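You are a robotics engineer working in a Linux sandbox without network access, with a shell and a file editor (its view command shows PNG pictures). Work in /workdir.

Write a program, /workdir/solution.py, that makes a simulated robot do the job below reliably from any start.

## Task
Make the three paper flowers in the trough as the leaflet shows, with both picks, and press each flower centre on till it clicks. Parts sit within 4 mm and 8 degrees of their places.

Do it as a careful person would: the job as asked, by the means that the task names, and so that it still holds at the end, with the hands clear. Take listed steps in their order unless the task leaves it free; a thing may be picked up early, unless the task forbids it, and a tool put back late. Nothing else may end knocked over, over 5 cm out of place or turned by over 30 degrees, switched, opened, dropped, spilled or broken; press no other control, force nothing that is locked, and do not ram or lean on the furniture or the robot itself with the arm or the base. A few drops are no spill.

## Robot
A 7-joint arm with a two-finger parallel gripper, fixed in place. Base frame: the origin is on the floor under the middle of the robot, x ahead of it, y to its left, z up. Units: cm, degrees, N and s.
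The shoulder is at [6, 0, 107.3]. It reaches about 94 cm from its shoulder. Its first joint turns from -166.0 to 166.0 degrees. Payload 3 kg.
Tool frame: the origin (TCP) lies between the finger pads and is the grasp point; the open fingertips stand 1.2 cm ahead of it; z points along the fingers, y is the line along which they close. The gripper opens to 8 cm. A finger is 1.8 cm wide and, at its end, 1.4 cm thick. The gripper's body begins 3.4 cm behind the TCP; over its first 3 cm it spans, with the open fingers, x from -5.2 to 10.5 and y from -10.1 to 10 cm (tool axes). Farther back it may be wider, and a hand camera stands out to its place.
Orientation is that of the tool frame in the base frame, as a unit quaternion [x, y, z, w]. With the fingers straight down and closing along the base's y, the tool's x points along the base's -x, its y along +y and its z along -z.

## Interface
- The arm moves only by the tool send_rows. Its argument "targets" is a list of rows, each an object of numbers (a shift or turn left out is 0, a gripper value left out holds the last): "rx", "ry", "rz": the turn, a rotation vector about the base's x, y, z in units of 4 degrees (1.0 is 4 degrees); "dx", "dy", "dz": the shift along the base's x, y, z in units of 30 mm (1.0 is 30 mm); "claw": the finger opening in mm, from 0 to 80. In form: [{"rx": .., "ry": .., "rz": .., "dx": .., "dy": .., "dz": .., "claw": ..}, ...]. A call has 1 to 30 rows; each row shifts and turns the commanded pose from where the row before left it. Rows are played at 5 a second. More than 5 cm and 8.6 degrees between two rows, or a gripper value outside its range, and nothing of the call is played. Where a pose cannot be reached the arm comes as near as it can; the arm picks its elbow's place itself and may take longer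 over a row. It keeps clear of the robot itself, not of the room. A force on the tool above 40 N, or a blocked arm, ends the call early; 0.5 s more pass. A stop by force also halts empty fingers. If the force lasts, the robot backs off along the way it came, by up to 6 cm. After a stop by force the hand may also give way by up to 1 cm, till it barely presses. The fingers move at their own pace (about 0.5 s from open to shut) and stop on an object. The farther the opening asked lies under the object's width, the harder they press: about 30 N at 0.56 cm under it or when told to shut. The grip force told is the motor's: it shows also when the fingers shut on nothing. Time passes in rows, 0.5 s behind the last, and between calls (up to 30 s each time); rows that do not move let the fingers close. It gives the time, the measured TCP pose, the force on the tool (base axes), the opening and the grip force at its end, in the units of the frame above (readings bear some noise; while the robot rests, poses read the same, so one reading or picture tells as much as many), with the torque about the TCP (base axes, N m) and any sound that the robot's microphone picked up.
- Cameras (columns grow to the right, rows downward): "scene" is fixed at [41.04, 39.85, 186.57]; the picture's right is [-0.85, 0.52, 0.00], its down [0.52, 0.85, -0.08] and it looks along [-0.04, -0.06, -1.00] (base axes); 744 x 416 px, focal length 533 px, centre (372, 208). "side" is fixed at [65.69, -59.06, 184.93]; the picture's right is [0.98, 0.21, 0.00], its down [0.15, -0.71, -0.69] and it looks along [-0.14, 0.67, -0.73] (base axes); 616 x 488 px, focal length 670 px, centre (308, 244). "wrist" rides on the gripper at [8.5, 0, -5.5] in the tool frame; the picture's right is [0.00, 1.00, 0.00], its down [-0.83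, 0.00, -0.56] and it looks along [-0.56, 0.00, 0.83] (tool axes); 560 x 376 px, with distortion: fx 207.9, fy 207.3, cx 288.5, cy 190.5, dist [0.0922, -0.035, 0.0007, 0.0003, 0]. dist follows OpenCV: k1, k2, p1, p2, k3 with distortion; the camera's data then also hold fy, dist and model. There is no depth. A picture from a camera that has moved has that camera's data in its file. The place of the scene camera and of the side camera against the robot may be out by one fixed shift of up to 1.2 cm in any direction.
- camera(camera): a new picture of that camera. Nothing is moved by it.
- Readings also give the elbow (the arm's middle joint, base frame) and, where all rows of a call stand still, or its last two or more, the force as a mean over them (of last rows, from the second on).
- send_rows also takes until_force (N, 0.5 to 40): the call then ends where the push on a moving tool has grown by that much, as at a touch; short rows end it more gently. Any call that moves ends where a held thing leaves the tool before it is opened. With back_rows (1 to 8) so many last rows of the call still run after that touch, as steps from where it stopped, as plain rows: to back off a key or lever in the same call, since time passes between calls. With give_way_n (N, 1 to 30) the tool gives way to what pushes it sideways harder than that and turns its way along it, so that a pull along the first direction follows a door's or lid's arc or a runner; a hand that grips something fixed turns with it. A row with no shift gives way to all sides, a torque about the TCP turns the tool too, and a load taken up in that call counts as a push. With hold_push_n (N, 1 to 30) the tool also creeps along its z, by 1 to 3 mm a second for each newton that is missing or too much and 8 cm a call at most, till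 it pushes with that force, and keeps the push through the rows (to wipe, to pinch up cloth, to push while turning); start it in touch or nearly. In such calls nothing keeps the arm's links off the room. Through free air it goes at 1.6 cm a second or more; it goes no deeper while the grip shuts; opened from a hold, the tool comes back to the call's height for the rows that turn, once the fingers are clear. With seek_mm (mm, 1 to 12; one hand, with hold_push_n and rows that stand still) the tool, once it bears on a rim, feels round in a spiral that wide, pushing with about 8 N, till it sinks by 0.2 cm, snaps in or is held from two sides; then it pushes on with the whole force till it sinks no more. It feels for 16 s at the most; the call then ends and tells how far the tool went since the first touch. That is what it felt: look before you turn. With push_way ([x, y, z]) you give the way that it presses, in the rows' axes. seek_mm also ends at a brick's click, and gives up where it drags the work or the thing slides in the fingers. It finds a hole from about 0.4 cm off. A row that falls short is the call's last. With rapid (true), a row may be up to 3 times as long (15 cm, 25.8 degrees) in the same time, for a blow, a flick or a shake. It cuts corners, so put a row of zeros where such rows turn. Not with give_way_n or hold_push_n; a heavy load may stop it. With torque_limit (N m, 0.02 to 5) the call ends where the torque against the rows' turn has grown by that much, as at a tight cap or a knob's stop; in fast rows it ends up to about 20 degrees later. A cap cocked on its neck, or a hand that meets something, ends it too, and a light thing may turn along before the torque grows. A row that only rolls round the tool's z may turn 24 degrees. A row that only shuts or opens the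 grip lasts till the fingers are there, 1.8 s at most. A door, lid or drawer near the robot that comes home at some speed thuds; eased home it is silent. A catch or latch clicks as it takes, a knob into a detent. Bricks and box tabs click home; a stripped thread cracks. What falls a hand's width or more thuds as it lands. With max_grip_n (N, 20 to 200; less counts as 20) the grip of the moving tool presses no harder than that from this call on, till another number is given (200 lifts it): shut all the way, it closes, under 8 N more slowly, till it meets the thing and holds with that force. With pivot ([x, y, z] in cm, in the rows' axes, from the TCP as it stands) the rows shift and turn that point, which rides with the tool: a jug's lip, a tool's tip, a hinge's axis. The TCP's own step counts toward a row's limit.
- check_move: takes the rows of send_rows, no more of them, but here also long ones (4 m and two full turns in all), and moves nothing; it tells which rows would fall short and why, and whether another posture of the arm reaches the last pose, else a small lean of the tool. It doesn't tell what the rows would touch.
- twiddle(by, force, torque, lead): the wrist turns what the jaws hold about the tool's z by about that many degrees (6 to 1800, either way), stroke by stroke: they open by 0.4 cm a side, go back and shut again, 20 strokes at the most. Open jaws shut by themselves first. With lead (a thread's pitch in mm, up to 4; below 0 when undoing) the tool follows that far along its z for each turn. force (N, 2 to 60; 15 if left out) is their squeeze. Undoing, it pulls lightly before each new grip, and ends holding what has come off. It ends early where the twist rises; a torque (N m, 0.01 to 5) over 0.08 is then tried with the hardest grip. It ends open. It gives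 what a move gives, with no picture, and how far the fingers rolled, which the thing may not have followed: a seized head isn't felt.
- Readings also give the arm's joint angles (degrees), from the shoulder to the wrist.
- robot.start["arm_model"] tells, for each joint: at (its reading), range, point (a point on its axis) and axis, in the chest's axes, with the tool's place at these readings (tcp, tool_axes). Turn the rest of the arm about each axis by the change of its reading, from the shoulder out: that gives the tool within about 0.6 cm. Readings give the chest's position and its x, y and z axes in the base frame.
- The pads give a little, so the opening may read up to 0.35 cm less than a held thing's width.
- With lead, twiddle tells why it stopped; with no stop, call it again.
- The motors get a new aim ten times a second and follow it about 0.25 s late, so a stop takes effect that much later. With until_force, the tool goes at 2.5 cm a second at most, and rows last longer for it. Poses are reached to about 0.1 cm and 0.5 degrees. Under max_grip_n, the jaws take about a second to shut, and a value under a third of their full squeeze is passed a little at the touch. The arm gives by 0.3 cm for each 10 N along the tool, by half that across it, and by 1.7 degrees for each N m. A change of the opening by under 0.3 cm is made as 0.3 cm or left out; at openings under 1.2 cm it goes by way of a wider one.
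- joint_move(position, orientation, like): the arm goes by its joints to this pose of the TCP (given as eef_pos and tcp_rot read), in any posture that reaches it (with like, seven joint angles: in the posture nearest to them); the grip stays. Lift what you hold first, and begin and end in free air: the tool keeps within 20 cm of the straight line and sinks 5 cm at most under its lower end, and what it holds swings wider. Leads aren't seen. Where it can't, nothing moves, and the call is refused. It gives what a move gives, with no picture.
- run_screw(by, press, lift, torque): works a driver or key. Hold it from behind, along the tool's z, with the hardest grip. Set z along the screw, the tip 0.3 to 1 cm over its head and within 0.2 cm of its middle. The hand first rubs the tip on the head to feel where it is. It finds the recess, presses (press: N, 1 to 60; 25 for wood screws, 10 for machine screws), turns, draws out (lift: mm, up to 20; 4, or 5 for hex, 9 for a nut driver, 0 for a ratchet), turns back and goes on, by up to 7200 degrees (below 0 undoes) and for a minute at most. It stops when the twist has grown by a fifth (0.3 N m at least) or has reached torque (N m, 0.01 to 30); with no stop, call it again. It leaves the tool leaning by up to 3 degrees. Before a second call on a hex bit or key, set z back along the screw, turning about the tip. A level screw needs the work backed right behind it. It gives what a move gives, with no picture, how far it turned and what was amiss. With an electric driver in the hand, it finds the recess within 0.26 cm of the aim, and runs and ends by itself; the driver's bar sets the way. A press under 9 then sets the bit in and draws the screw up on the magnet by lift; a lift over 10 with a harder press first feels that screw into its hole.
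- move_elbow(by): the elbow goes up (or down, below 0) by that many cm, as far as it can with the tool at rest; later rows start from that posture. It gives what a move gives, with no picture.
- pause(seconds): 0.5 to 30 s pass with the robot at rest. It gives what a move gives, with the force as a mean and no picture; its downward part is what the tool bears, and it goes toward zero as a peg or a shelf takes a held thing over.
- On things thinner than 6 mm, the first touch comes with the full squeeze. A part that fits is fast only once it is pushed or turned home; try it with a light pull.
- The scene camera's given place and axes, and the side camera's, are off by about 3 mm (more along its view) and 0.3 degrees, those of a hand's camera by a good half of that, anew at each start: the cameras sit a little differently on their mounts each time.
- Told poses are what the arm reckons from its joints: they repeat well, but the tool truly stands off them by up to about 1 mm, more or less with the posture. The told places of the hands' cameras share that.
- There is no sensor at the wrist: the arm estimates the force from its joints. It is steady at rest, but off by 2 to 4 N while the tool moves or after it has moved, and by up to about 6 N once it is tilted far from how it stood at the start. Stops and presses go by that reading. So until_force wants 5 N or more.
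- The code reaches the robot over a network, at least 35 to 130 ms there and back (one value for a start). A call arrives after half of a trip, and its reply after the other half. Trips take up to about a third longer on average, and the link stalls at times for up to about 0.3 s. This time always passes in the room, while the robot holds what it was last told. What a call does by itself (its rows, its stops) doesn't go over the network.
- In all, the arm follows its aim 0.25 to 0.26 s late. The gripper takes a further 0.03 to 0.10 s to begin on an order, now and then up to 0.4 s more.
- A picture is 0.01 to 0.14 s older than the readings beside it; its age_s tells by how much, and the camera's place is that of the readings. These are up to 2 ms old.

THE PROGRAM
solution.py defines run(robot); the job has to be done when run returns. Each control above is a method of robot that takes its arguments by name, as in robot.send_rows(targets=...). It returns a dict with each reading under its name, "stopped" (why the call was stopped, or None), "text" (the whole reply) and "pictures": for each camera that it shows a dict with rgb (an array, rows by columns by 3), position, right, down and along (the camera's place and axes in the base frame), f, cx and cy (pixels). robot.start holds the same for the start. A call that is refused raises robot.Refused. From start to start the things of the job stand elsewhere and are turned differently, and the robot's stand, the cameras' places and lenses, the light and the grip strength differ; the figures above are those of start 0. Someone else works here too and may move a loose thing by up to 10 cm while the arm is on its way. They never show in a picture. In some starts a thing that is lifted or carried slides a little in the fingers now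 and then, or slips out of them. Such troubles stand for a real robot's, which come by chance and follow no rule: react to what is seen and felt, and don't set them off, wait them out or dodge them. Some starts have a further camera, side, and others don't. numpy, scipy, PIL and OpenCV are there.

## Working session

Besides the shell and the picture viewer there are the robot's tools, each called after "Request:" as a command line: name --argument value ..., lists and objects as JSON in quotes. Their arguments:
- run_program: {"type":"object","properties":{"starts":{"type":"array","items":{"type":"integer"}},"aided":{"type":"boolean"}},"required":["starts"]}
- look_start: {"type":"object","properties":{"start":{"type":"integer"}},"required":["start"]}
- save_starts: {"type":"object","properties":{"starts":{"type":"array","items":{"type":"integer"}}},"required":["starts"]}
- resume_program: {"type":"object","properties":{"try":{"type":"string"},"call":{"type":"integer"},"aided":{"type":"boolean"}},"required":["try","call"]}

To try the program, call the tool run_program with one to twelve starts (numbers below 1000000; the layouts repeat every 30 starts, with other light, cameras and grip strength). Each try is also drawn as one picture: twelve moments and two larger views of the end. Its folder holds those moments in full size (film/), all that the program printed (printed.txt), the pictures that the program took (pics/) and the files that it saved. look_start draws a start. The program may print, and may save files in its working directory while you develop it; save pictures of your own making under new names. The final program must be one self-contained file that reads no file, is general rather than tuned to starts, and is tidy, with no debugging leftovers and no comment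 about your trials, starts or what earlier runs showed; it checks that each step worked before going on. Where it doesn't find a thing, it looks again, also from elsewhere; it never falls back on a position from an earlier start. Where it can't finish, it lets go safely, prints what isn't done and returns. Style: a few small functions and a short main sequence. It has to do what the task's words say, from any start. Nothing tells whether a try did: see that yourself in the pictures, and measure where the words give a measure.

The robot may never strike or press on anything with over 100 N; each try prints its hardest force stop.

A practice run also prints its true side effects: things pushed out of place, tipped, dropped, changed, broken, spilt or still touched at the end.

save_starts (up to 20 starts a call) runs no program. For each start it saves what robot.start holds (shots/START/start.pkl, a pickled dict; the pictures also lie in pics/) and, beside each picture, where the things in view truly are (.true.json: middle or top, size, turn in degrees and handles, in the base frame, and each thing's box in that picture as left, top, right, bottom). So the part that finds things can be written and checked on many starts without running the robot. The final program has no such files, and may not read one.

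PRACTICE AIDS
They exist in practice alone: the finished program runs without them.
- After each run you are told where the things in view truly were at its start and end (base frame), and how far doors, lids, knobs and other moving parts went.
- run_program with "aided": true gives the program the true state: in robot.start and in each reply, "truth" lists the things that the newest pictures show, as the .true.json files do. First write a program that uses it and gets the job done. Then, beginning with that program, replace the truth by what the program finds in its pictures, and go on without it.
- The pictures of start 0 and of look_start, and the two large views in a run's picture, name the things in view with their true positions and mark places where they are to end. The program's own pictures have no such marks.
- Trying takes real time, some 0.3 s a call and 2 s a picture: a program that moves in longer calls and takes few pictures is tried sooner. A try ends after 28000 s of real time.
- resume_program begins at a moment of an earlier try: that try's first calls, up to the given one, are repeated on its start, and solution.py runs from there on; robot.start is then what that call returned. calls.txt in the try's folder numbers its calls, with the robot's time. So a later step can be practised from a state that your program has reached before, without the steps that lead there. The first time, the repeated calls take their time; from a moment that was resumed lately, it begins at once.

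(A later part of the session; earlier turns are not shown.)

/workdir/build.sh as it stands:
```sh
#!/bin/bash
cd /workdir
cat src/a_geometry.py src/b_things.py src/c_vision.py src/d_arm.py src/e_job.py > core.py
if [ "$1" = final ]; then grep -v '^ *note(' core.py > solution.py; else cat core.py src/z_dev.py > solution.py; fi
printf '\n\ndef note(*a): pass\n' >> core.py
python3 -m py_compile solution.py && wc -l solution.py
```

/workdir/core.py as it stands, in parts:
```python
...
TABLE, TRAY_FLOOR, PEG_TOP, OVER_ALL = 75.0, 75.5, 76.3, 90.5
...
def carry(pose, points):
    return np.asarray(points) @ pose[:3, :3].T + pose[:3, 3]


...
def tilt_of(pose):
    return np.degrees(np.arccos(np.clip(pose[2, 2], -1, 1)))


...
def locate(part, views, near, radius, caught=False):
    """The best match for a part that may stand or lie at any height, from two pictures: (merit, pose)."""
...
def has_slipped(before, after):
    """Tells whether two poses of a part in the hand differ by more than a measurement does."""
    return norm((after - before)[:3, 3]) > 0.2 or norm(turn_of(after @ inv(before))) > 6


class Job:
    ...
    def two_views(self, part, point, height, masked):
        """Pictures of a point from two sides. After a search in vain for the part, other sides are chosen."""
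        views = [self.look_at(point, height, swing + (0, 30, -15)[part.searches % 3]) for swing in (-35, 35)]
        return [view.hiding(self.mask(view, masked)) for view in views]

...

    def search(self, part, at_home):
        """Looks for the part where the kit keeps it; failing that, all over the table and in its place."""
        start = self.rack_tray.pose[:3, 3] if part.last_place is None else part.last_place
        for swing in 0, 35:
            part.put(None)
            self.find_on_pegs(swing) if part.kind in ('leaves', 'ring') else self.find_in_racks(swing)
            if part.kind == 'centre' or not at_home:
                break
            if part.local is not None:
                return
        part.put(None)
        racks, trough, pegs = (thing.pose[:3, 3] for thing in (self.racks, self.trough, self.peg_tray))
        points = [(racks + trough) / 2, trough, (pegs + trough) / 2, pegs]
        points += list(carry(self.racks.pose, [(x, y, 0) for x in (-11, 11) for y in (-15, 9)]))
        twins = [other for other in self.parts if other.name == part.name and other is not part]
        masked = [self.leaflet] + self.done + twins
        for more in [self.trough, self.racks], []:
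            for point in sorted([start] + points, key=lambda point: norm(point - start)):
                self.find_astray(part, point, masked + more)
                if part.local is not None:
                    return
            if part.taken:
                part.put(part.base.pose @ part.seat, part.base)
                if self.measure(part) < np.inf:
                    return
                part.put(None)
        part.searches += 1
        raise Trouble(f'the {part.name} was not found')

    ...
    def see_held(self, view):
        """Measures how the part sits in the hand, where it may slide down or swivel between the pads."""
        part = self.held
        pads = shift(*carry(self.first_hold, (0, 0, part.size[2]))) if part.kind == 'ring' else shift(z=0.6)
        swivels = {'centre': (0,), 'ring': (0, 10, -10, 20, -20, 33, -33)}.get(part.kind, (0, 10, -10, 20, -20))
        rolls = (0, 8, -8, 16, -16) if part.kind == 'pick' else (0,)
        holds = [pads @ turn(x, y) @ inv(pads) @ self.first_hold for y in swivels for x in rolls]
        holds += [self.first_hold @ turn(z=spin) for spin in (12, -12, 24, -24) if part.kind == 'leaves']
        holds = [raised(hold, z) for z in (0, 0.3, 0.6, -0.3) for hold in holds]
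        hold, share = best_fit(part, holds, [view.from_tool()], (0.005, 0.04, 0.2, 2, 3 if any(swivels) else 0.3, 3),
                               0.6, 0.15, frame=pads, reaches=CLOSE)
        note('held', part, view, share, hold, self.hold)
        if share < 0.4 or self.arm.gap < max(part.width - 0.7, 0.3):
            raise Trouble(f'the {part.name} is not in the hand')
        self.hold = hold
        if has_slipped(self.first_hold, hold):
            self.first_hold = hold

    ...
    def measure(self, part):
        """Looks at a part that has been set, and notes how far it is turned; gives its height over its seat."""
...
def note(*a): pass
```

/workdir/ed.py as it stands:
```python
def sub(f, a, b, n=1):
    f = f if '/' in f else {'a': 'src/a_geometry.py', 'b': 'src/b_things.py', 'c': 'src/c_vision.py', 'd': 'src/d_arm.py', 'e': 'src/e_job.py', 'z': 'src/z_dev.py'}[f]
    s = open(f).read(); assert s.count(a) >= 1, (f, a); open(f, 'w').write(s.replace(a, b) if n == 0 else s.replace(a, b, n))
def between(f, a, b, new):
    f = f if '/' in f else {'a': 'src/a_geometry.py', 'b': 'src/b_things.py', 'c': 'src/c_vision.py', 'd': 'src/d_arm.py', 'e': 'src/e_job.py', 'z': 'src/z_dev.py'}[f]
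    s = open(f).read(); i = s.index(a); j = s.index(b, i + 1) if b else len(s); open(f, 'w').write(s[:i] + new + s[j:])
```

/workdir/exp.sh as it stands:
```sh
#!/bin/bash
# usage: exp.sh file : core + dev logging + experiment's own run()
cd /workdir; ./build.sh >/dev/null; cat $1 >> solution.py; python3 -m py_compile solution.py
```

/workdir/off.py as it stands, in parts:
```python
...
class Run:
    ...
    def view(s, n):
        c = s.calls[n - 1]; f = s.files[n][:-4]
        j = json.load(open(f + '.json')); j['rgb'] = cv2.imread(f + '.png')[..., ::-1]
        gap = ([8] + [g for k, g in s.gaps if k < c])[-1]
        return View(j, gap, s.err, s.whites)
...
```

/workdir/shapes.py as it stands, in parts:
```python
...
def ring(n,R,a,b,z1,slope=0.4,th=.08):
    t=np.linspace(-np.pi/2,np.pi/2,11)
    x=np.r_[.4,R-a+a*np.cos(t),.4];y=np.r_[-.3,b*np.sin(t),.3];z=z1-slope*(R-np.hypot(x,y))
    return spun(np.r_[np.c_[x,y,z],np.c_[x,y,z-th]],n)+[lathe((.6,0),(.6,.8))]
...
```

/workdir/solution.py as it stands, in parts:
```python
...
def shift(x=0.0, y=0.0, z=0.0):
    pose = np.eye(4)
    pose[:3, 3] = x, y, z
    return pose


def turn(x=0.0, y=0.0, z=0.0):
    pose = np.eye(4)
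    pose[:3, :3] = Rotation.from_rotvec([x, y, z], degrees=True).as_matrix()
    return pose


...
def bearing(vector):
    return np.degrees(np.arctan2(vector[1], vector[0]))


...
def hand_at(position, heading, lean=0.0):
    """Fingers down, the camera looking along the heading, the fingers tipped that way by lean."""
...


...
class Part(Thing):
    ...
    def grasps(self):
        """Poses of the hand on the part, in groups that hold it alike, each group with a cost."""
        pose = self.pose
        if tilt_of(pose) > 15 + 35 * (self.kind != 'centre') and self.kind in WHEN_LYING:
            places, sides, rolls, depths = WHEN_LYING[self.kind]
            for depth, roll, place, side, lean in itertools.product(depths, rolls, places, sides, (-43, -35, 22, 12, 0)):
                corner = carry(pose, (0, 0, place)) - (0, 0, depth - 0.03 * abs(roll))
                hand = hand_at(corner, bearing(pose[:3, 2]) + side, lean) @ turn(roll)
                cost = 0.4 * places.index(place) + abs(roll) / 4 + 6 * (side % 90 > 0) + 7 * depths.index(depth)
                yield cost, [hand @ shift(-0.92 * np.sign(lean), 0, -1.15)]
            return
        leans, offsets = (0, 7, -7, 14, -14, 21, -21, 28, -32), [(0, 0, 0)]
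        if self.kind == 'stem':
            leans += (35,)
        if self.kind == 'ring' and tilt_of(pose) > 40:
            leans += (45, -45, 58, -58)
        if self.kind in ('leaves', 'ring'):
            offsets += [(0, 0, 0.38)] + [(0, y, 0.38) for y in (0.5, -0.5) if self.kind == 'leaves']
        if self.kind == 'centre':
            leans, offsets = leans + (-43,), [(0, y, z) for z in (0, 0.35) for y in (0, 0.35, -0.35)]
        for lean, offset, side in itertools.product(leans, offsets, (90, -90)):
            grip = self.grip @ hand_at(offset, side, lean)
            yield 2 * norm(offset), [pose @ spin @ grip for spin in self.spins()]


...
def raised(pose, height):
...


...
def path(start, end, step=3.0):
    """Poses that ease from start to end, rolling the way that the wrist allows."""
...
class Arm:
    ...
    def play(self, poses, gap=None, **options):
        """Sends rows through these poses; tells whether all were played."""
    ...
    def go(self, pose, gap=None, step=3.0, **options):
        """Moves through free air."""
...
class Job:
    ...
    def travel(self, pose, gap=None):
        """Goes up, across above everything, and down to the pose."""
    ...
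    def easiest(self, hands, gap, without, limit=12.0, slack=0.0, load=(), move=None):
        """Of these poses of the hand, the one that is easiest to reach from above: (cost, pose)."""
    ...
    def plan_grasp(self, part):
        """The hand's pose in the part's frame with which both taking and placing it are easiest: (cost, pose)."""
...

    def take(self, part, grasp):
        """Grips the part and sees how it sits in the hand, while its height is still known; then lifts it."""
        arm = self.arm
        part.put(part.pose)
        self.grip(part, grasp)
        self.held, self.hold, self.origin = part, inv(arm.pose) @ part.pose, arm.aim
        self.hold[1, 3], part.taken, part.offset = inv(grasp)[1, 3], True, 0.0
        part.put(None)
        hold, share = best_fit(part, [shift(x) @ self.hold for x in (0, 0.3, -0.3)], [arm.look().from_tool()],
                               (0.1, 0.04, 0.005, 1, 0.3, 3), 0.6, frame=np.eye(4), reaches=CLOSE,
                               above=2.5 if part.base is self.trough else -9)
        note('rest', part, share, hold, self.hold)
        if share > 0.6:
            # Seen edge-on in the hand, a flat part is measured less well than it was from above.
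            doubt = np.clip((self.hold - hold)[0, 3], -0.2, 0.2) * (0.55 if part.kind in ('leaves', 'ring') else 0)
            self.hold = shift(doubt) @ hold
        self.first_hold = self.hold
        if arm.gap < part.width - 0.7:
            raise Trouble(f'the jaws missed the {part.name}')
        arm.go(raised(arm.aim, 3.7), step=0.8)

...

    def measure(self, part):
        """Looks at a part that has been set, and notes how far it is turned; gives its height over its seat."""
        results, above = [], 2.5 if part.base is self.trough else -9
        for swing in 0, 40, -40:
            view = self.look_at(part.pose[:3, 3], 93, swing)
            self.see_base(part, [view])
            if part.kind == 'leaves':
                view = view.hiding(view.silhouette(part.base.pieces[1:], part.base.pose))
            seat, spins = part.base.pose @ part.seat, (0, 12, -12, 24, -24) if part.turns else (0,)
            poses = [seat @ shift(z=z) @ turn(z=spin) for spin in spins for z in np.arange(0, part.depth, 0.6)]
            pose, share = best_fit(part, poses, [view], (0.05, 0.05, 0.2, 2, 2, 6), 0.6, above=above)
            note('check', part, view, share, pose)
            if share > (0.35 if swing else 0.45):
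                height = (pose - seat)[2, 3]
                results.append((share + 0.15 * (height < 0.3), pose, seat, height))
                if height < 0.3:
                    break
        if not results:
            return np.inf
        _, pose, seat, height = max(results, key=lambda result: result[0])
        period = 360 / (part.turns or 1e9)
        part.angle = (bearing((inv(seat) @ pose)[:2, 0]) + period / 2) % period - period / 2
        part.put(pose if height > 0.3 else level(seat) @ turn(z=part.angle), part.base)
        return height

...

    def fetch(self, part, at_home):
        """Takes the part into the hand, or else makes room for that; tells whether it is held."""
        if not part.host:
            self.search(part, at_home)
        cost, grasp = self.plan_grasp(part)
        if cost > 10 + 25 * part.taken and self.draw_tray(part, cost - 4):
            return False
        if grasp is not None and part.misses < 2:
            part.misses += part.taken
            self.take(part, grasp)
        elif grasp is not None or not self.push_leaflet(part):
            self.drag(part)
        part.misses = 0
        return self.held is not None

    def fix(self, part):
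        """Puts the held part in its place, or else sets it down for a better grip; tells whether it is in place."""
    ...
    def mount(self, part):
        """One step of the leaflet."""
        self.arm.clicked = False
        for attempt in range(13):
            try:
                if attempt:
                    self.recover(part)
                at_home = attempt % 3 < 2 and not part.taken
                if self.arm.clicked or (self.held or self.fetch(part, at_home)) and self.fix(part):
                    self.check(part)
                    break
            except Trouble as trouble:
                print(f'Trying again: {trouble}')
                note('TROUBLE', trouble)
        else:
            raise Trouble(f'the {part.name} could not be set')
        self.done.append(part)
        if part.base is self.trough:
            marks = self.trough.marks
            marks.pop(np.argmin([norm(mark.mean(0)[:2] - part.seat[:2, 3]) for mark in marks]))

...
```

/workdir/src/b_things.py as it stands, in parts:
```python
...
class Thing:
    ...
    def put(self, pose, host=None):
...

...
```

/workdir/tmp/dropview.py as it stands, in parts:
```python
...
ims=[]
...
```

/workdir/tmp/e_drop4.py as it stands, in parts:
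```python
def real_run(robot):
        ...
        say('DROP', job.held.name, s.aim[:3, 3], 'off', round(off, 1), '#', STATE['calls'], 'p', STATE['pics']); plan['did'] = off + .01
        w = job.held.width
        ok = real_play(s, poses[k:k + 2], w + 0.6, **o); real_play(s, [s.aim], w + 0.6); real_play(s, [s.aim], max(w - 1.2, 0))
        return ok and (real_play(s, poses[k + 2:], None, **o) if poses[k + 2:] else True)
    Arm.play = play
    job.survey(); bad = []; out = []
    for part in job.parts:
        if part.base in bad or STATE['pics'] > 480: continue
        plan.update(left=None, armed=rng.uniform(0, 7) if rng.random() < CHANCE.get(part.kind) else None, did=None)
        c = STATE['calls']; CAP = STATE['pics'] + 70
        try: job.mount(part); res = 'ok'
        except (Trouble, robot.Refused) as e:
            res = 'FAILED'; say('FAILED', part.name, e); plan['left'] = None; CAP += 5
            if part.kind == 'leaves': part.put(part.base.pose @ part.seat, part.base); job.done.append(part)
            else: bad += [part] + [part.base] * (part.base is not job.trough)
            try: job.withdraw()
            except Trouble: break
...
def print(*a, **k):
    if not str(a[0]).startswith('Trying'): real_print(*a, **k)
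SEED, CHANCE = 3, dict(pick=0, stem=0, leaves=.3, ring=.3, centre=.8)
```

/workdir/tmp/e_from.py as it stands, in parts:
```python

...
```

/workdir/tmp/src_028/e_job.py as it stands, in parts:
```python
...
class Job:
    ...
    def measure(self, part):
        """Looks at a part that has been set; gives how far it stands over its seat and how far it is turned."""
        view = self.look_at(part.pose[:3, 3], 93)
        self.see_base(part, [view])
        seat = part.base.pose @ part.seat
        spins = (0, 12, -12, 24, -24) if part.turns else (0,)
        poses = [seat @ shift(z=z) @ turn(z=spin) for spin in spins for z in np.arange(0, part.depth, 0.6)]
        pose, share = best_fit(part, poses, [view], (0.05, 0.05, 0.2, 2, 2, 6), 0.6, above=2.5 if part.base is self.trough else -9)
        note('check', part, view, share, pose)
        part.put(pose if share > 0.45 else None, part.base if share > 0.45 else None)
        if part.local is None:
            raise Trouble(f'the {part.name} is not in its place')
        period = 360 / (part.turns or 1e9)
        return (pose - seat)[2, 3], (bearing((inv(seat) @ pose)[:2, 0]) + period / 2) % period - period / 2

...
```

```bash
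cd /workdir && cat > tmp/p65.py <<'EOF'
from ed import *
sub('e', '''    def search(self, part, at_home):
        """Looks for the part where the kit keeps it; failing that, all over the table and in its place."""
        start = self.rack_tray.pose[:3, 3] if part.last_place is None else part.last_place
''', '''    def find_in_flowers(self, part):
        """Looks for a lost part on the petals and the stems' tips, and in its own place; tells whether it is there."""
        if part.base.host:
            near = carry(part.base.pose, (0, 0, part.base.size[2] - 2.5))
            alike = [other for other in self.done if other.colours == part.colours]
            score, pose = locate(part, self.two_views(part, near, 93, alike + [self.leaflet]), near, 10, caught=True)
            note('caught', part.name, round(score, 2), pose is not None and (carry(pose, part.middle), tilt_of(pose)))
            if score > 0.35:
                part.put(pose)
                return True
        part.put(part.base.pose @ part.seat, part.base)
        if self.measure(part) == np.inf:
            part.put(None)
        return part.local is not None

    def search(self, part, at_home):
        """Looks for the part where the kit keeps it; failing that, all over the table and in the flowers."""
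        start = self.rack_tray.pose[:3, 3] if part.last_place is None else part.last_place
        part.put(None)
        if part.taken and start[2] > TABLE + 6 and self.find_in_flowers(part):
            return
''')
sub('e', '''            if part.taken:
                part.put(part.base.pose @ part.seat, part.base)
                if self.measure(part) < np.inf:
                    return
                part.put(None)
''', '''            if part.taken and self.find_in_flowers(part):
                return
''')
sub('e', '''        self.hold = hold
        if has_slipped(self.first_hold, hold):''', '''        self.hold, part.last_place = hold, carry(view.tool, hold[:3, 3])
        if has_slipped(self.first_hold, hold):''')
EOF
python3 tmp/p65.py && sed -e 's/rng.uniform(0, 7)/rng.uniform(3.7, 6.3)/' -e 's/leaves=.3, ring=.3, centre=.8/leaves=0, ring=.0, centre=0/' -e 's/CHANCE.get(part.kind) else/CHANCE.get(part.kind) + (part.kind == "centre") + .5 * (part.name.split()[0] in "white orange purple") else/' -e 's/STATE\[.pics.\] + 70/STATE["pics"] + 60/' tmp/e_drop4.py > tmp/e_drop5.py && ./exp.sh tmp/e_drop5.py && grep -n "" runs/060_start213/calls.txt | sed -n 622,630p | cut -c1-100
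```

```text
622:622 784.7 s camera
623:623 785.2 s camera
624:624 786.4 s send_rows
625:625 787.6 s send_rows
626:626 789.0 s send_rows
627:627 789.8 s send_rows
628:628 792.8 s send_rows
629:629 792.9 s camera
630:630 795.0 s send_rows
```

Request:
run_program --starts '[1,12]' --aided true

```text
start 1: the program ran to its end; ended at 1429 s after 1299 calls; force stops 0; side effects: none; picture: runs/062_start1/film.png
truly, at the start (base frame, cm): flower trough middle [48.9, 38.6, 77.4], turned -129.0 degrees; short stem middle [74.5, 27.7, 79.9], turned -41.0 degrees; leaf pair middle [25.1, 51.4, 76.7], turned -49.0 degrees; large petal ring middle [29.6, 70.3, 76.9], turned -39.0 degrees; small petal ring middle [30.5, 58.0, 76.8], turned -39.0 degrees; long stem middle [79.3, 23.4, 81.4], turned -41.0 degrees; leaf pair middle [18.6, 56.8, 76.7], turned -34.0 degrees; large petal ring middle [23.0, 75.7, 76.9], turned -39.0 degrees; small petal ring middle [23.9, 63.4, 76.8], turned -39.0 degrees; medium stem middle [69.6, 32.0, 80.6], turned -41.0 degrees; leaf pair middle [12.0, 62.1, 76.7], turned -19.0 degrees; large petal ring middle [36.3, 64.9, 76.9], turned -39.0 degrees; small petal ring middle [17.4, 68.7, 76.8], turned -39.0 degrees; heart pick middle [71.1, 18.7, 78.3], turned -41.0 degrees; butterfly pick middle [65.5, 23.6, 78.3], turned -41.0 degrees; flower centre middle [80.3, 14.2, 76.3], turned 88.0 degrees
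truly, at the end (base frame, cm): flower trough middle [48.9, 38.7, 77.4], turned -129.0 degrees; short stem middle [54.1, 44.1, 81.5], turned -24.0 degrees; leaf pair middle [54.1, 44.1, 81.5], turned -111.0 degrees; large petal ring middle [54.0, 44.1, 83.9], turned -68.0 degrees; small petal ring middle [54.0, 44.1, 84.7], turned -65.0 degrees; long stem middle [49.3, 38.3, 83.0], turned -19.0 degrees; leaf pair middle [49.3, 38.3, 81.5], turned -109.0 degrees; large petal ring middle [49.3, 38.3, 86.9], turned -94.0 degrees; small petal ring middle [49.4, 38.3, 87.7], turned -39.0 degrees; medium stem middle [44.6, 32.5, 82.2], turned -41.0 degrees; leaf pair middle [44.6, 32.4, 81.5], turned -109.0 degrees; large petal ring middle [44.5, 32.4, 85.4], turned -130.0 degrees; small petal ring middle [44.5, 32.4, 86.2], turned -130.0 degrees; heart pick middle [49.7, 42.8, 79.9], turned 51.0 degrees; butterfly pick middle [44.9, 37.0, 79.9], turned 51.0 degrees; flower centre middle [54.1, 44.1, 85.9], turned 106.0 degrees
purple ring 1.5 ok 105; yellow centre 3.0 ok 340; brown centre 0.6 ok 174; cream centre 1.5 ok 103
calls 1299 pics 246 cpu 167 done 17

start 12: the program ran to its end; ended at 1275 s after 910 calls; force stops 0; side effects: none; picture: runs/062_start12/film.png
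truly, at the start (base frame, cm): flower trough middle [43.8, 37.0, 77.4], turned 129.0 degrees; short stem middle [72.9, 25.1, 79.9], turned -46.0 degrees; leaf pair middle [24.3, 52.0, 76.7], turned -57.0 degrees; large petal ring middle [31.4, 70.1, 76.9], turned -47.0 degrees; small petal ring middle [30.6, 57.7, 76.8], turned -47.0 degrees; long stem middle [77.4, 20.5, 81.4], turned -46.0 degrees; leaf pair middle [18.6, 58.2, 76.7], turned -42.0 degrees; large petal ring middle [25.7, 76.3, 76.9], turned -47.0 degrees; small petal ring middle [24.8, 64.0, 76.8], turned -47.0 degrees; medium stem middle [68.3, 29.7, 80.6], turned -46.0 degrees; leaf pair middle [12.8, 64.5, 76.7], turned -27.0 degrees; large petal ring middle [37.3, 63.8, 76.9], turned -47.0 degrees; small petal ring middle [19.1, 70.2, 76.8], turned -47.0 degrees; heart pick middle [68.9, 16.3, 78.3], turned -46.0 degrees; butterfly pick middle [63.6, 21.7, 78.3], turned -46.0 degrees; flower centre middle [72.4, 11.7, 76.3], turned -135.0 degrees
truly, at the end (base frame, cm): flower trough middle [44.0, 37.2, 77.4], turned 128.0 degrees; short stem middle [48.1, 30.9, 81.5], turned 6.0 degrees; leaf pair middle [48.1, 30.9, 81.5], turned -33.0 degrees; large petal ring middle [48.0, 30.9, 83.9], turned -51.0 degrees; small petal ring middle [41.4, 30.1, 75.5], turned -58.0 degrees; long stem middle [43.5, 36.8, 83.0], turned -22.0 degrees; leaf pair middle [43.5, 36.9, 81.5], turned -33.0 degrees; large petal ring middle [43.5, 36.8, 86.9], turned -52.0 degrees; small petal ring middle [43.5, 36.8, 87.7], turned -97.0 degrees; medium stem middle [38.9, 42.8, 82.2], turned -6.0 degrees; leaf pair middle [38.9, 42.8, 81.5], turned -32.0 degrees; large petal ring middle [39.0, 42.8, 85.4],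 turned -16.0 degrees; small petal ring middle [38.9, 42.7, 86.2], turned -90.0 degrees; heart pick middle [47.8, 35.5, 79.9], turned -52.0 degrees; butterfly pick middle [43.2, 41.4, 79.9], turned -52.0 degrees; flower centre middle [72.4, 11.7, 76.3], turned -135.0 degrees
white ring 0.4 FAILED 179; brown centre 2.1 ok 141; cream centre 1.5 ok 99
calls 910 pics 244 cpu 135 done 15
```

```bash
cd /workdir; for s in 1 12; do grep -E "^(DROP|caught|TROUBLE|FAILED|sits.*centre)|PLAN|thud|crack" runs/062_start$s/log.txt | awk '/DROP/{f=1} f' | cut -c1-120 | uniq -c -f1 | cut -c5- | head -70; done; python3 tmp/dropview.py 062 ring
```

```text
  1 DROP purple ring [43.21 32.02 91.81] off 1.5 # 605 p 135
  1 TROUBLE the purple ring is not in the hand
  1 caught purple ring 0.76 (array([42.69, 31.82, 85.97]), np.float64(24.736725802572387))
  1 #631 PLAN purple ring 4.49 heading 142 lean 22
  1 #694 PLAN yellow centre 2.41 heading 45 lean 0
  1 DROP yellow centre [51.19 44.57 92.39] off 3.0 # 712 p 160
  1     #713 t852 n2 [53.8  44.07 92.37] h80 j20 e[ 0.03 -0.03 -0.05] F[-1.0, 0.0, 0.8] gap 2.19 0.1 heard: thud
  1 TROUBLE the yellow centre is not in the hand
  1 caught yellow centre 0.01 (array([50.97, 36.38, 85.03]), np.float64(15.298973025541647))
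  1 #820 PLAN yellow centre 16.27 heading 54 lean 0
  1 #946 PLAN yellow centre 14.58 heading 139 lean 22
  1 #982 PLAN yellow centre 1.53 heading 44 lean 0
  1 sits yellow centre 0 1.6
  1 #1034 PLAN brown centre 2.39 heading 60 lean 0
  1 DROP brown centre [48.77 38.24 92.3 ] off 0.6 # 1051 p 204
  1 TROUBLE the brown centre is not in the hand
  1 caught brown centre 0.68 (array([48.06, 38.68, 88.52]), np.float64(66.51100618429844))
  1 #1127 PLAN brown centre 20.63 heading 165 lean 43
  1 #1160 PLAN brown centre 1.48 heading 44 lean 0
  1 sits brown centre 0 -0.3
  1 #1223 PLAN cream centre 5.63 heading 44 lean 21
  1 DROP cream centre [43.19 32.31 92.31] off 1.5 # 1240 p 232
  1 TROUBLE the cream centre is not in the hand
  1 caught cream centre 0.58 (array([44.71, 32.37, 87.43]), np.float64(1.8722290349079902))
  1 #1256 PLAN cream centre 2.37 heading 80 lean 2
  1 sits cream centre 0 0.4
  1 DROP white ring [47.64 30.89 91.82] off 0.4 # 429 p 107
  1 TROUBLE the white ring is not in the hand
  1 caught white ring 0.12 (array([46.75, 33.88, 86.43]), np.float64(19.041511382716873))
  1 caught white ring 0.11 (array([51.28, 33.57, 85.16]), np.float64(41.59843731796831))
  1 FAILED white ring too many pictures
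  1 #577 PLAN orange ring 1.46 heading 132 lean 0
  1 #618 PLAN purple ring 1.47 heading 115 lean 0
  1 #682 PLAN brown centre 2.55 heading 93 lean 0
  1 DROP brown centre [41.28 36.82 92.37] off 2.0 # 700 p 193
  1     #701 t964 n2 [43.32 36.64 92.37] h83 j57 e[ 0.    0.04 -0.01] F[-1.3, 1.4, -1.4] gap 2.2 0.0 heard: thud
  1 TROUBLE the brown centre is not in the hand
  1 caught brown centre 0.06 (array([37.21, 35.89, 85.97]), np.float64(62.449582513296775))
  1 #735 PLAN brown centre 16.66 heading 159 lean 43
  1 #771 PLAN brown centre 1.50 heading 46 lean 0
  1 sits brown centre 0 0.5
  1 #823 PLAN cream centre 1.49 heading 61 lean 0
  1 DROP cream centre [37.41 42.64 92.34] off 1.5 # 842 p 230
  1 TROUBLE the cream centre is not in the hand
  1 caught cream centre 0.83 (array([37.53, 42.69, 87.02]), np.float64(22.580691215633287))
  1 #864 PLAN cream centre 18.81 heading 200 lean 12
  1 sits cream centre 0 -0.4
```

View /workdir/tmp/v.png

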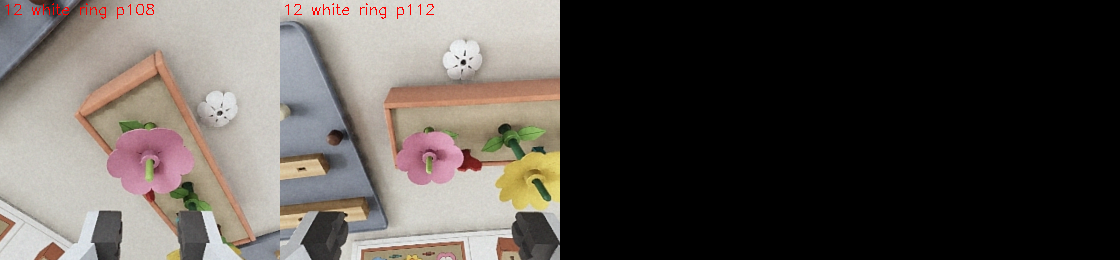

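```bash
cd /workdir && sed 's/^    try:$/    job.find_in_racks(0); p = job.parts[DONE]; p.put(p.base.pose @ p.seat); p.put(None); p.taken = True\n    try:/' tmp/e_from.py > tmp/e_from2.py && ./exp.sh tmp/e_from2.py && echo "DONE, UNTIL, FLIP = 13, 15, 0" >> solution.py && tail -12 solution.py
```

```text
    for part in job.parts[:DONE]:
        part.put(part.base.pose @ part.seat, part.base); job.done.append(part)
        if part.base is job.trough:
            marks = job.trough.marks
            marks.pop(np.argmin([norm(mark.mean(0)[:2] - part.seat[:2, 3]) for mark in marks]))
    job.find_trough()
    job.find_in_racks(0); p = job.parts[DONE]; p.put(p.base.pose @ p.seat); p.put(None); p.taken = True
    try:
        for part in job.parts[DONE:UNTIL]: job.mount(part)
    except Trouble as e: print('FAILED', e)
    job.withdraw()
DONE, UNTIL, FLIP = 13, 15, 0
```

Request:
resume_program --try "060_start213" --call 627 --aided true

```text
start 213: the program crashed; ended at 897 s after 40 calls; force stops 0; side effects: none; picture: runs/063_start213/film.png
truly, at the start (base frame, cm): flower trough middle [53.8, 40.3, 77.4], turned 171.0 degrees; short stem middle [77.0, 22.0, 79.9], turned -46.0 degrees; leaf pair middle [31.0, 46.7, 76.7], turned -55.0 degrees; large petal ring middle [37.5, 65.0, 76.9], turned -45.0 degrees; small petal ring middle [37.1, 52.6, 76.8], turned -45.0 degrees; long stem middle [81.5, 17.3, 81.4], turned -46.0 degrees; leaf pair middle [25.0, 52.7, 76.7], turned -40.0 degrees; large petal ring middle [31.5, 71.1, 76.9], turned -45.0 degrees; small petal ring middle [31.1, 58.7, 76.8], turned -45.0 degrees; medium stem middle [72.5, 26.6, 80.6], turned -46.0 degrees; leaf pair middle [19.1, 58.8, 76.7], turned -25.0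 degrees; large petal ring middle [43.5, 58.9, 76.9], turned -45.0 degrees; small petal ring middle [25.2, 64.7, 76.8], turned -45.0 degrees; heart pick middle [73.0, 13.2, 78.3], turned -46.0 degrees; butterfly pick middle [67.7, 18.6, 78.3], turned -46.0 degrees; flower centre middle [90.7, 11.9, 75.8], turned -64.0 degrees
truly, at the end (base frame, cm): flower trough middle [53.8, 40.3, 77.4], turned 171.0 degrees; short stem middle [61.1, 38.6, 81.5], turned -67.0 degrees; leaf pair middle [61.1, 38.6, 81.5], turned 11.0 degrees; large petal ring middle [61.1, 38.5, 83.9], turned -129.0 degrees; small petal ring middle [61.1, 38.5, 84.7], turned -128.0 degrees; long stem middle [53.7, 39.7, 83.0], turned -10.0 degrees; leaf pair middle [53.7, 39.7, 81.5], turned -169.0 degrees; large petal ring middle [53.7, 39.8, 86.9], turned -81.0 degrees; small petal ring middle [53.7, 39.8, 87.7], turned -54.0 degrees; medium stem middle [46.3, 40.9, 82.2], turned 25.0 degrees; leaf pair middle [46.3, 40.9, 81.5], turned -164.0 degrees; large petal ring middle [46.3, 41.1, 85.4], turned 93.0 degrees; small petal ring middle [43.9, 44.7, 80.3], turned 30.0 degrees; heart pick middle [57.8, 41.7, 79.9], turned -9.0 degrees; butterfly pick middle [50.4, 42.9, 79.9], turned -10.0 degrees; flower centre middle [90.7, 11.9, 75.8], turned -64.0 degrees
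Traceback (most recent call last):
  File "solution.py", line 1526, in run
    real_run(Spy(robot))
    ~~~~~~~~^^^^^^^^^^^^
  File "solution.py", line 1545, in real_run
    for part in job.parts[DONE:UNTIL]: job.mount(part)
                                       ~~~~~~~~~^^^^^^
  File "solution.py", line 1426, in mount
    if self.arm.clicked or (self.held or self.fetch(part, at_home)) and self.fix(part):
                                         ~~~~~~~~~~^^^^^^^^^^^^^^^
  File "solution.py", line 1395, in fetch
    self.search(part, at_home)
    ~~~~~~~~~~~^^^^^^^^^^^^^^^
  File "solution.py", line 997, in search
    if part.taken and start[2] > TABLE + 6 and self.find_in_flowers(part):
                                               ~~~~~~~~~~~~~~~~~~~~^^^^^^
  File "solution.py", line 989, in find_in_flowers
    if self.measure(part) == np.inf:
       ~~~~~~~~~~~~^^^^^^
  File "solution.py", line 1315, in measure
    self.see_base(part, [view])
    ~~~~~~~~~~~~~^^^^^^^^^^^^^^
  File "solution.py", line 1183, in see_base
    note('base', self.trough, views[-1], share, pose)
    ~~~~^^^^^^^^^^^^^^^^^^^^^^^^^^^^^^^^^^^^^^^^^^^^^
  File "solution.py", line 1505, in note
    if what in ('base', 'stem'): picture('place', v.hiding(v.hidden & False), [(t, p)] + ([(j.trough, j.trough.pose)] if what == 'stem' else []) + [(j.held, v.tool @ j.hold)] * (j.held is not None))
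                                                                                                                                                             ~~~~~~~^~~~~~~~
ValueError: matmul: Input operand 1 does not have enough dimensions (has 0, gufunc core with signature (n?,k),(k,m?)->(n?,m?) requires 1)
```

```bash
cd /workdir && tail -42 runs/063_start213/log.txt | cut -c1-170
```

```text
#16 PLAN purple ring 35.00 None
#16 PLAN purple ring 35.00 None
    #17 t835 n2 [46.   41.6  92.02] h90 j-31 e[0.06 0.04 0.01] F[0.1, -1.1, 0.4] gap 5.2 0.0
    #18 t837 n2 [46.05 41.64 90.23] h90 j-30 e[0.11 0.08 0.22] F[-1.4, -0.7, 9.0] gap 0.0 20.3
    #19 t839 n22 [46.02 41.67 90.27] h90 j-31 e[0. 0. 0.] F[1.3, 0.1, 3.6] gap 0.0 20.4 stopped in row 7: the force on the tool changed by as much as was asked; the comma
    #20 t840 n1 [45.98 41.58 90.26] h90 j-31 e[-0.04 -0.09  0.14] F[1.3, 0.8, 4.8] gap 0.0 20.7
    #21 t842 n9 [48.12 40.4  90.11] h90 j-31 e[-0.07 -0.02 -0.01] F[-1.1, 0.6, 2.1] gap 0.0 20.2
    #22 t844 n5 [48.14 40.32 94.02] h90 j-32 e[-0.05 -0.1  -0.1 ] F[0.3, 0.4, -0.3] gap 0.0 20.1
    #23 t845 n1 [48.11 40.33 94.42] h90 j-32 e[-0.08 -0.09 -0.08] F[0.0, 0.5, -0.3] gap 0.0 20.4
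    #24 t848 n16 [44.21 40.4  92.91] h11 j-45 e[-0.03 -0.1  -0.09] F[0.8, -0.5, -0.3] gap 8.0 0.2
    #26 t852 n15 [45.88 38.71 92.93] h80 j-35 e[-0.05 -0.12 -0.07] F[0.5, 0.9, 0.3] gap 8.0 0.1
caught purple ring 0.57 (array([46.77, 41.56, 87.22]), np.float64(78.88663049186412))
#27 PLAN purple ring 35.00 None
draw 180 1.4
#27 PLAN purple ring 35.00 None
draw 140 1.4
#27 PLAN purple ring 35.00 None
draw -140 0.2
draw 90 1.4
#27 PLAN purple ring 35.00 None
draw -90 -0.0
#27 PLAN purple ring 35.00 None
#27 PLAN purple ring 35.00 None
#27 PLAN purple ring 35.00 None
#27 PLAN purple ring 35.00 None
#27 PLAN purple ring 35.00 None
#27 PLAN purple ring 35.00 None
#27 PLAN purple ring 35.00 None
#27 PLAN purple ring 35.00 None
#27 PLAN purple ring 35.00 None
    #28 t872 n2 [46.16 41.33 91.86] h90 j-32 e[ 0.02 -0.1  -0.11] F[1.2, 0.2, 0.9] gap 4.48 0.1
    #29 t873 n3 [46.19 41.33 90.15] h90 j-30 e[ 0.05 -0.1   0.18] F[1.5, 0.7, 6.3] gap 0.0 18.2
    #30 t876 n23 [46.19 41.43 90.11] h90 j-30 e[0. 0. 0.] F[0.6, -0.2, 2.1] gap 0.0 18.3 stopped in row 8: the force on the tool changed by as much as was asked; the comm
    #31 t876 n1 [46.2  41.42 90.11] h90 j-30 e[ 0.01 -0.01  0.15] F[1.0, 0.2, 5.4] gap 0.0 17.5
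    #32 t880 n14 [46.04 45.36 89.83] h90 j-28 e[-0.15 -0.07 -0.13] F[1.5, -2.6, 0.6] gap 0.0 18.1
    #33 t881 n5 [46.06 45.39 93.84] h90 j-29 e[-0.13 -0.04 -0.12] F[0.3, 0.3, -1.1] gap 0.0 17.8
    #34 t882 n1 [46.06 45.34 94.34] h90 j-29 e[-0.13 -0.09 -0.16] F[0.6, 0.0, -1.1] gap 0.0 17.9
    #35 t886 n16 [44.19 40.41 92.91] h11 j-44 e[-0.05 -0.09 -0.09] F[2.4, 1.7, 1.5] gap 8.0 0.1
    #37 t890 n15 [45.85 38.75 92.89] h80 j-34 e[-0.08 -0.08 -0.11] F[-0.9, -0.4, 0.4] gap 8.0 0.0
caught purple ring 0.27 (array([42.79, 44.63, 81.64]), np.float64(101.1145414698405))
    #39 t897 n8 [44.74 39.31 92.85] h46 j-39 e[-0.08 -0.09 -0.15] F[1.1, -1.1, 0.1] gap 8.0 0.1
 p13 base trough 0.89 [53.8  40.29 75.01] yaw 170.9 tilt 0.0 | err [ 0.   -0.01  0.02] yaw -0.1 true tilt 0
```

```bash
cd /workdir && cat > tmp/p66.py <<'EOF'
from ed import *
sub('z', "[(j.held, v.tool @ j.hold)] * (j.held is not None))", "([(j.held, v.tool @ j.hold)] if j.held else []))")
sub('e', '''    def take(self, part, grasp):
''', '''    def tip_over(self, ring):
        """Pushes a ring that stands on edge over backward, so that it lies face up; tells whether there was room."""
        back = turn(z=bearing(-ring.pose[:3, 2]))
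        start, move = carry(ring.pose, ring.middle) + carry(back, (-2.5, 0, 2.35)), shift(*carry(back, (3, 0, 0)))
        hands = [hand_at(start, bearing(back[:3, 0]) + heading) for heading in range(0, 360, 90)]
        hand = self.easiest(hands, 0, [ring], move=move)[1]
        if hand is not None:
            self.travel(hand, 0)
            self.arm.play(path(hand, move @ hand, 0.15), until_force=6)
            self.arm.go(raised(self.arm.aim, 4), step=1)
        return hand is not None

    def take(self, part, grasp):
''')
sub('e', '''        cost, grasp = self.plan_grasp(part)
        if cost > 10''', '''        if part.kind == 'ring' and 55 < tilt_of(part.pose) < 110 and self.tip_over(part):
            return False
        cost, grasp = self.plan_grasp(part)
        if cost > 10''')
sub('b', """        if self.kind == 'ring' and tilt_of(pose) > 40:
            leans += (45, -45, 58, -58)
""", "")
EOF
python3 tmp/p66.py && ./exp.sh tmp/e_from2.py && echo "DONE, UNTIL, FLIP = 13, 15, 0" >> solution.py
```

```text
(no output)
```

Request:
resume_program --try "060_start213" --call 627 --aided true

```text
start 213: the program ran to its end; ended at 1272 s after 85 calls; force stops 0; side effects: none; picture: runs/064_start213/film.png
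truly, at the start (base frame, cm): flower trough middle [53.8, 40.3, 77.4], turned 171.0 degrees; short stem middle [77.0, 22.0, 79.9], turned -46.0 degrees; leaf pair middle [31.0, 46.7, 76.7], turned -55.0 degrees; large petal ring middle [37.5, 65.0, 76.9], turned -45.0 degrees; small petal ring middle [37.1, 52.6, 76.8], turned -45.0 degrees; long stem middle [81.5, 17.3, 81.4], turned -46.0 degrees; leaf pair middle [25.0, 52.7, 76.7], turned -40.0 degrees; large petal ring middle [31.5, 71.1, 76.9], turned -45.0 degrees; small petal ring middle [31.1, 58.7, 76.8], turned -45.0 degrees; medium stem middle [72.5, 26.6, 80.6], turned -46.0 degrees; leaf pair middle [19.1, 58.8, 76.7], turned -25.0 degrees; large petal ring middle [43.5, 58.9, 76.9], turned -45.0 degrees; small petal ring middle [25.2, 64.7, 76.8], turned -45.0 degrees; heart pick middle [73.0, 13.2, 78.3], turned -46.0 degrees; butterfly pick middle [67.7, 18.6, 78.3], turned -46.0 degrees; flower centre middle [90.7, 11.9, 75.8], turned -64.0 degrees
truly, at the end (base frame, cm): flower trough middle [53.8, 40.3, 77.4], turned 171.0 degrees; short stem middle [61.1, 38.6, 81.5], turned -67.0 degrees; leaf pair middle [61.1, 38.6, 81.5], turned 11.0 degrees; large petal ring middle [61.1, 38.5, 83.9], turned -129.0 degrees; small petal ring middle [61.1, 38.5, 84.7], turned -129.0 degrees; long stem middle [53.7, 39.7, 83.0], turned -10.0 degrees; leaf pair middle [53.7, 39.7, 81.5], turned -169.0 degrees; large petal ring middle [53.7, 39.7, 86.9], turned -81.0 degrees; small petal ring middle [53.7, 39.8, 87.7], turned -54.0 degrees; medium stem middle [46.3, 40.9, 82.2], turned 20.0 degrees; leaf pair middle [46.3, 40.9, 81.5], turned -170.0 degrees; large petal ring middle [46.4, 40.9, 85.4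], turned 25.0 degrees; small petal ring middle [46.3, 40.9, 86.2], turned -40.0 degrees; heart pick middle [57.8, 41.7, 79.9], turned -9.0 degrees; butterfly pick middle [50.4, 42.9, 79.9], turned -10.0 degrees; flower centre middle [90.7, 11.9, 75.8], turned -64.0 degrees
Trying again: no room to take the purple ring
Trying again: no room to take the purple ring
Trying again: no room to take the purple ring
Trying again: no room to take the purple ring
Trying again: no room to take the purple ring
Trying again: no room to take the purple ring
Trying again: no room to take the purple ring
Trying again: no room to take the purple ring
Trying again: no room to take the purple ring
Trying again: no room to take the purple ring
Trying again: no room to take the purple ring
FAILED the purple ring could not be set
calls 85 pics 32 cpu 776 done 13
```

```bash
cd /workdir && grep -v "^draw" runs/064_start213/log.txt | sed -n 14,50p | cut -c1-170 | uniq
```

```text
    #18 t820 n1 [48.03 43.79 89.68] h57 j-34 e[ 0.08 -0.04  0.03] F[0.5, -0.3, 0.3] gap 0.2 0.0
    #19 t824 n20 [46.35 41.36 89.71] h57 j-34 e[0.04 0.05 0.06] F[0.9, 1.8, -0.3] gap 0.0 19.5
    #20 t826 n5 [46.38 41.38 93.69] h57 j-38 e[0.07 0.07 0.04] F[1.1, -0.6, 0.3] gap 0.0 20.7
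    #21 t827 n1 [46.31 41.37 94.5 ] h57 j-38 e[-0.    0.06  0.  ] F[1.3, 0.1, 0.0] gap 0.0 20.2
    #22 t830 n10 [44.28 40.54 93.02] h10 j-46 e[0.04 0.05 0.02] F[1.8, -0.5, 1.5] gap 8.0 0.0
    #24 t833 n15 [45.97 38.86 93.02] h80 j-36 e[0.03 0.04 0.02] F[-0.3, -1.1, 0.4] gap 8.0 0.1
caught purple ring 0.58 (array([46.45, 41.37, 87.4 ]), np.float64(58.68448360781599))
    #26 t840 n4 [47.54 43.7  91.66] h65 j-34 e[ 0.03  0.07 -0.04] F[0.2, -2.3, -0.4] gap 3.08 0.2
    #27 t841 n1 [47.55 43.59 89.71] h65 j-34 e[ 0.04 -0.04 -0.04] F[-1.4, 0.0, -0.1] gap 0.32 0.1
    #28 t846 n21 [46.28 40.94 89.78] h65 j-35 e[0.04 0.02 0.03] F[1.5, 1.1, 1.0] gap 0.0 18.5
    #29 t847 n5 [46.26 40.91 93.76] h65 j-37 e[ 0.02 -0.01  0.01] F[0.7, 0.6, -2.6] gap 0.0 18.7
    #30 t848 n1 [46.26 40.93 94.51] h65 j-37 e[0.02 0.01 0.01] F[0.6, 0.0, -2.2] gap 0.0 18.6
    #31 t851 n11 [44.27 40.5  93.01] h10 j-46 e[0.03 0.01 0.01] F[0.7, 0.0, 0.0] gap 8.0 0.1
    #33 t855 n15 [45.92 38.92 93.05] h80 j-36 e[-0.02  0.1   0.05] F[-0.8, 0.1, 0.7] gap 8.0 0.1
caught purple ring 0.7 (array([46.39, 40.98, 86.13]), np.float64(3.7334360449676636))
#34 PLAN purple ring 35.00 None
TROUBLE no room to take the purple ring
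    #35 t886 n2 [45.94 38.85 94.52] h80 j-37 e[-0.    0.03  0.02] F[1.0, 0.6, -1.1] gap 8.0 0.0
    #36 t890 n15 [44.29 40.51 93.05] h10 j-44 e[0.05 0.02 0.05] F[0.0, -1.6, 0.7] gap 8.0 0.0
    #38 t893 n15 [46.01 38.89 93.04] h80 j-36 e[0.07 0.07 0.04] F[0.5, 0.3, 0.1] gap 8.0 0.2
caught purple ring 0.71 (array([46.36, 40.87, 86.16]), np.float64(2.388004023645788))
#39 PLAN purple ring 35.00 None
TROUBLE no room to take the purple ring
    #40 t924 n2 [45.94 38.85 94.55] h80 j-36 e[-0.    0.03  0.05] F[1.4, -0.3, 0.1] gap 8.0 0.0
    #41 t928 n15 [44.31 40.51 93.04] h10 j-44 e[0.07 0.02 0.04] F[0.9, -1.1, -0.2] gap 8.0 0.0
    #43 t932 n15 [46.   38.89 93.05] h80 j-34 e[0.06 0.07 0.05] F[0.7, 0.7, 0.4] gap 8.0 0.1
caught purple ring 0.7 (array([46.38, 40.89, 86.13]), np.float64(2.8958241293421163))
#44 PLAN purple ring 35.00 None
```

```bash
cd /workdir && cat > tmp/seatfp.py <<'EOF'
import glob,re,collections
S=collections.defaultdict(list); T=collections.defaultdict(list)
for d in sorted(glob.glob('runs/0[4-6]*')):
    try: L=open(d+'/log.txt').read().split('\n')
    except: continue
    lost=False
    for i,l in enumerate(L):
        if l.startswith('TROUBLE') and 'not in the hand' in l: lost=True
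        if ' rest ' in l: lost=False
        m=re.match(r' p\d+ check .*?(\w+) (\d\.\d\d) ',l)
        if m: (S if lost else T)[m.group(1)].append((float(m.group(2)),d[5:],l[:90]))
import numpy as np
for k in S:
    s=sorted(S[k])[::-1]; print(k,len(s),'lost:',[x[0] for x in s[:25]]); [print('    ',x[1:]) for x in s[:5]]
    print('  set:',np.percentile([x[0] for x in T[k]] or [0],[1,5,25,50]))
EOF
python3 tmp/seatfp.py
```

```text
stem 6 lost: [0.09, 0.08, 0.06, 0.06, 0.02, 0.02]
     ('057_start10', ' p122 check light brown stem 0.09 [48.86 33.12 77.08] yaw 179.5 tilt 0.1 ')
     ('057_start10', ' p87 check light brown stem 0.08 [48.86 33.11 77.09] yaw 179.6 tilt 0.3 ')
     ('057_start10', ' p88 check light brown stem 0.06 [48.81 33.14 77.09] yaw 179.5 tilt 0.3 ')
     ('057_start10', ' p123 check light brown stem 0.06 [48.81 33.15 77.15] yaw 179.5 tilt 0.8 ')
     ('057_start10', ' p89 check light brown stem 0.02 [48.89 33.1  77.1 ] yaw 179.7 tilt 0.0 ')
  set: [0.6324 0.68   0.82   0.88  ]
pick 12 lost: [0.17, 0.17, 0.16, 0.15, 0.14, 0.14, 0.13, 0.13, 0.13, 0.13, 0.12, 0.01]
     ('057_start2', ' p92 check red pick 0.17 [50.46 41.28 77.05] yaw 167.4 tilt 0.9 ')
     ('057_start2', ' p36 check red pick 0.17 [50.34 41.29 79.62] yaw 167.0 tilt 4.1 ')
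     ('057_start22', ' p105 check teal pick 0.16 [51.44 38.04 77.09] yaw 69.4 tilt 1.2 | err [2.49 0.72 0.25] ya')
     ('057_start22', ' p104 check teal pick 0.15 [51.42 38.15 77.01] yaw 50.4 tilt 3.7 | err [2.39 0.98 0.17] ya')
     ('057_start2', ' p93 check red pick 0.14 [50.34 41.26 79.64] yaw 166.7 tilt 4.0 ')
  set: [0.164 0.74  0.86  0.9  ]
centre 62 lost: [1.0, 0.88, 0.25, 0.22, 0.21, 0.19, 0.18, 0.17, 0.17, 0.17, 0.15, 0.15, 0.12, 0.12, 0.12, 0.11, 0.11, 0.11, 0.11, 0.09, 0.09, 0.09, 0.08, 0.08, 0.08]
     ('061_start11', ' p418 check cream centre 1.00 [56.    1.81 86.78] yaw 136.9 tilt 0.7 ')
     ('059_start181', ' p220 check cream centre 0.88 [44.61 32.43 86.68] yaw -129.6 tilt 0.4 ')
     ('061_start12', ' p352 check brown centre 0.25 [43.   36.71 88.16] yaw 128.7 tilt 1.6 ')
     ('061_start12', ' p350 check brown centre 0.22 [43.07 36.67 88.25] yaw 128.4 tilt 1.7 ')
     ('061_start7', ' p318 check yellow centre 0.21 [50.68 52.34 84.87] yaw -130.7 tilt 2.1 | err [1.35 0.04 0.')
  set: [0.6918 0.72   0.8125 0.91  ]
ring 92 lost: [0.98, 0.41, 0.4, 0.39, 0.39, 0.38, 0.38, 0.38, 0.37, 0.37, 0.37, 0.36, 0.35, 0.3, 0.3, 0.3, 0.28, 0.28, 0.26, 0.26, 0.25, 0.25, 0.25, 0.25, 0.24]
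     ('061_start15', ' p136 check yellow ring 0.98 [53.3  32.35 86.29] yaw 166.3 tilt 0.7 | err [ 0.11 -0.04 -0.')
     ('060_start213', ' p374 check purple ring 0.41 [46.38 41.13 87.36] yaw -165.8 tilt 1.4 ')
     ('060_start213', ' p305 check purple ring 0.40 [46.38 41.15 87.33] yaw -167.3 tilt 1.8 ')
     ('061_start4', ' p316 check orange ring 0.39 [50.68 30.69 87.03] yaw 159.6 tilt 5.3 | err [ 0.03 -0.09  0.')
     ('060_start213', ' p351 check purple ring 0.39 [46.4  41.16 87.38] yaw -167.4 tilt 1.7 ')
  set: [0.5185 0.6125 0.76   0.92  ]
```

```bash
cd /workdir && cat > tmp/p67.py <<'EOF'
from ed import *
sub('e', """            if score > 0.35:
                part.put(pose)
                return True
        part.put(part.base.pose @ part.seat, part.base)
        if self.measure(part) == np.inf:
""", """            if score > 0.35 and norm((pose - seat)[:3, 3]) > 0.45:
                part.put(pose)
                return True
        part.put(seat, part.base)
        if self.measure(part, 0.5) == np.inf:
""")
sub('e', """        if part.base.host:
            near = carry(""", """        seat = part.base.pose @ part.seat
        if part.base.host:
            near = carry(""")
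sub('e', "def measure(self, part):", "def measure(self, part, enough=0.35):")
sub('e', "if share > (0.35 if swing else 0.45):", "if share > enough + 0.1 * (swing == 0):")
sub('e', '''    def fetch(self, part, at_home):
        """Takes the part into the hand, or else makes room for that; tells whether it is held."""
        if not part.host:
            self.search(part, at_home)
''', '''    def is_set(self, part):
        """Tells whether the part is taken to be down on its seat. A centre must have clicked."""
        return self.arm.clicked if part.kind == 'centre' else part.host and (part.local - part.seat)[2, 3] <= 0.3

    def fetch(self, part):
        """Takes the part into the hand, or else makes room for that; tells whether it is held."""
''')
sub('e', '''                at_home = attempt % 3 < 2 and not part.taken
                if self.arm.clicked or (self.held or self.fetch(part, at_home)) and self.fix(part):
''', '''                if not (self.held or part.host):
                    self.search(part, at_home=attempt % 3 < 2 and not part.taken)
                if self.is_set(part) or (self.held or self.fetch(part)) and self.fix(part):
''')
EOF
python3 tmp/p67.py && ./exp.sh tmp/e_from2.py && echo "DONE, UNTIL, FLIP = 13, 15, 0" >> solution.py
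```

```text
(no output)
```

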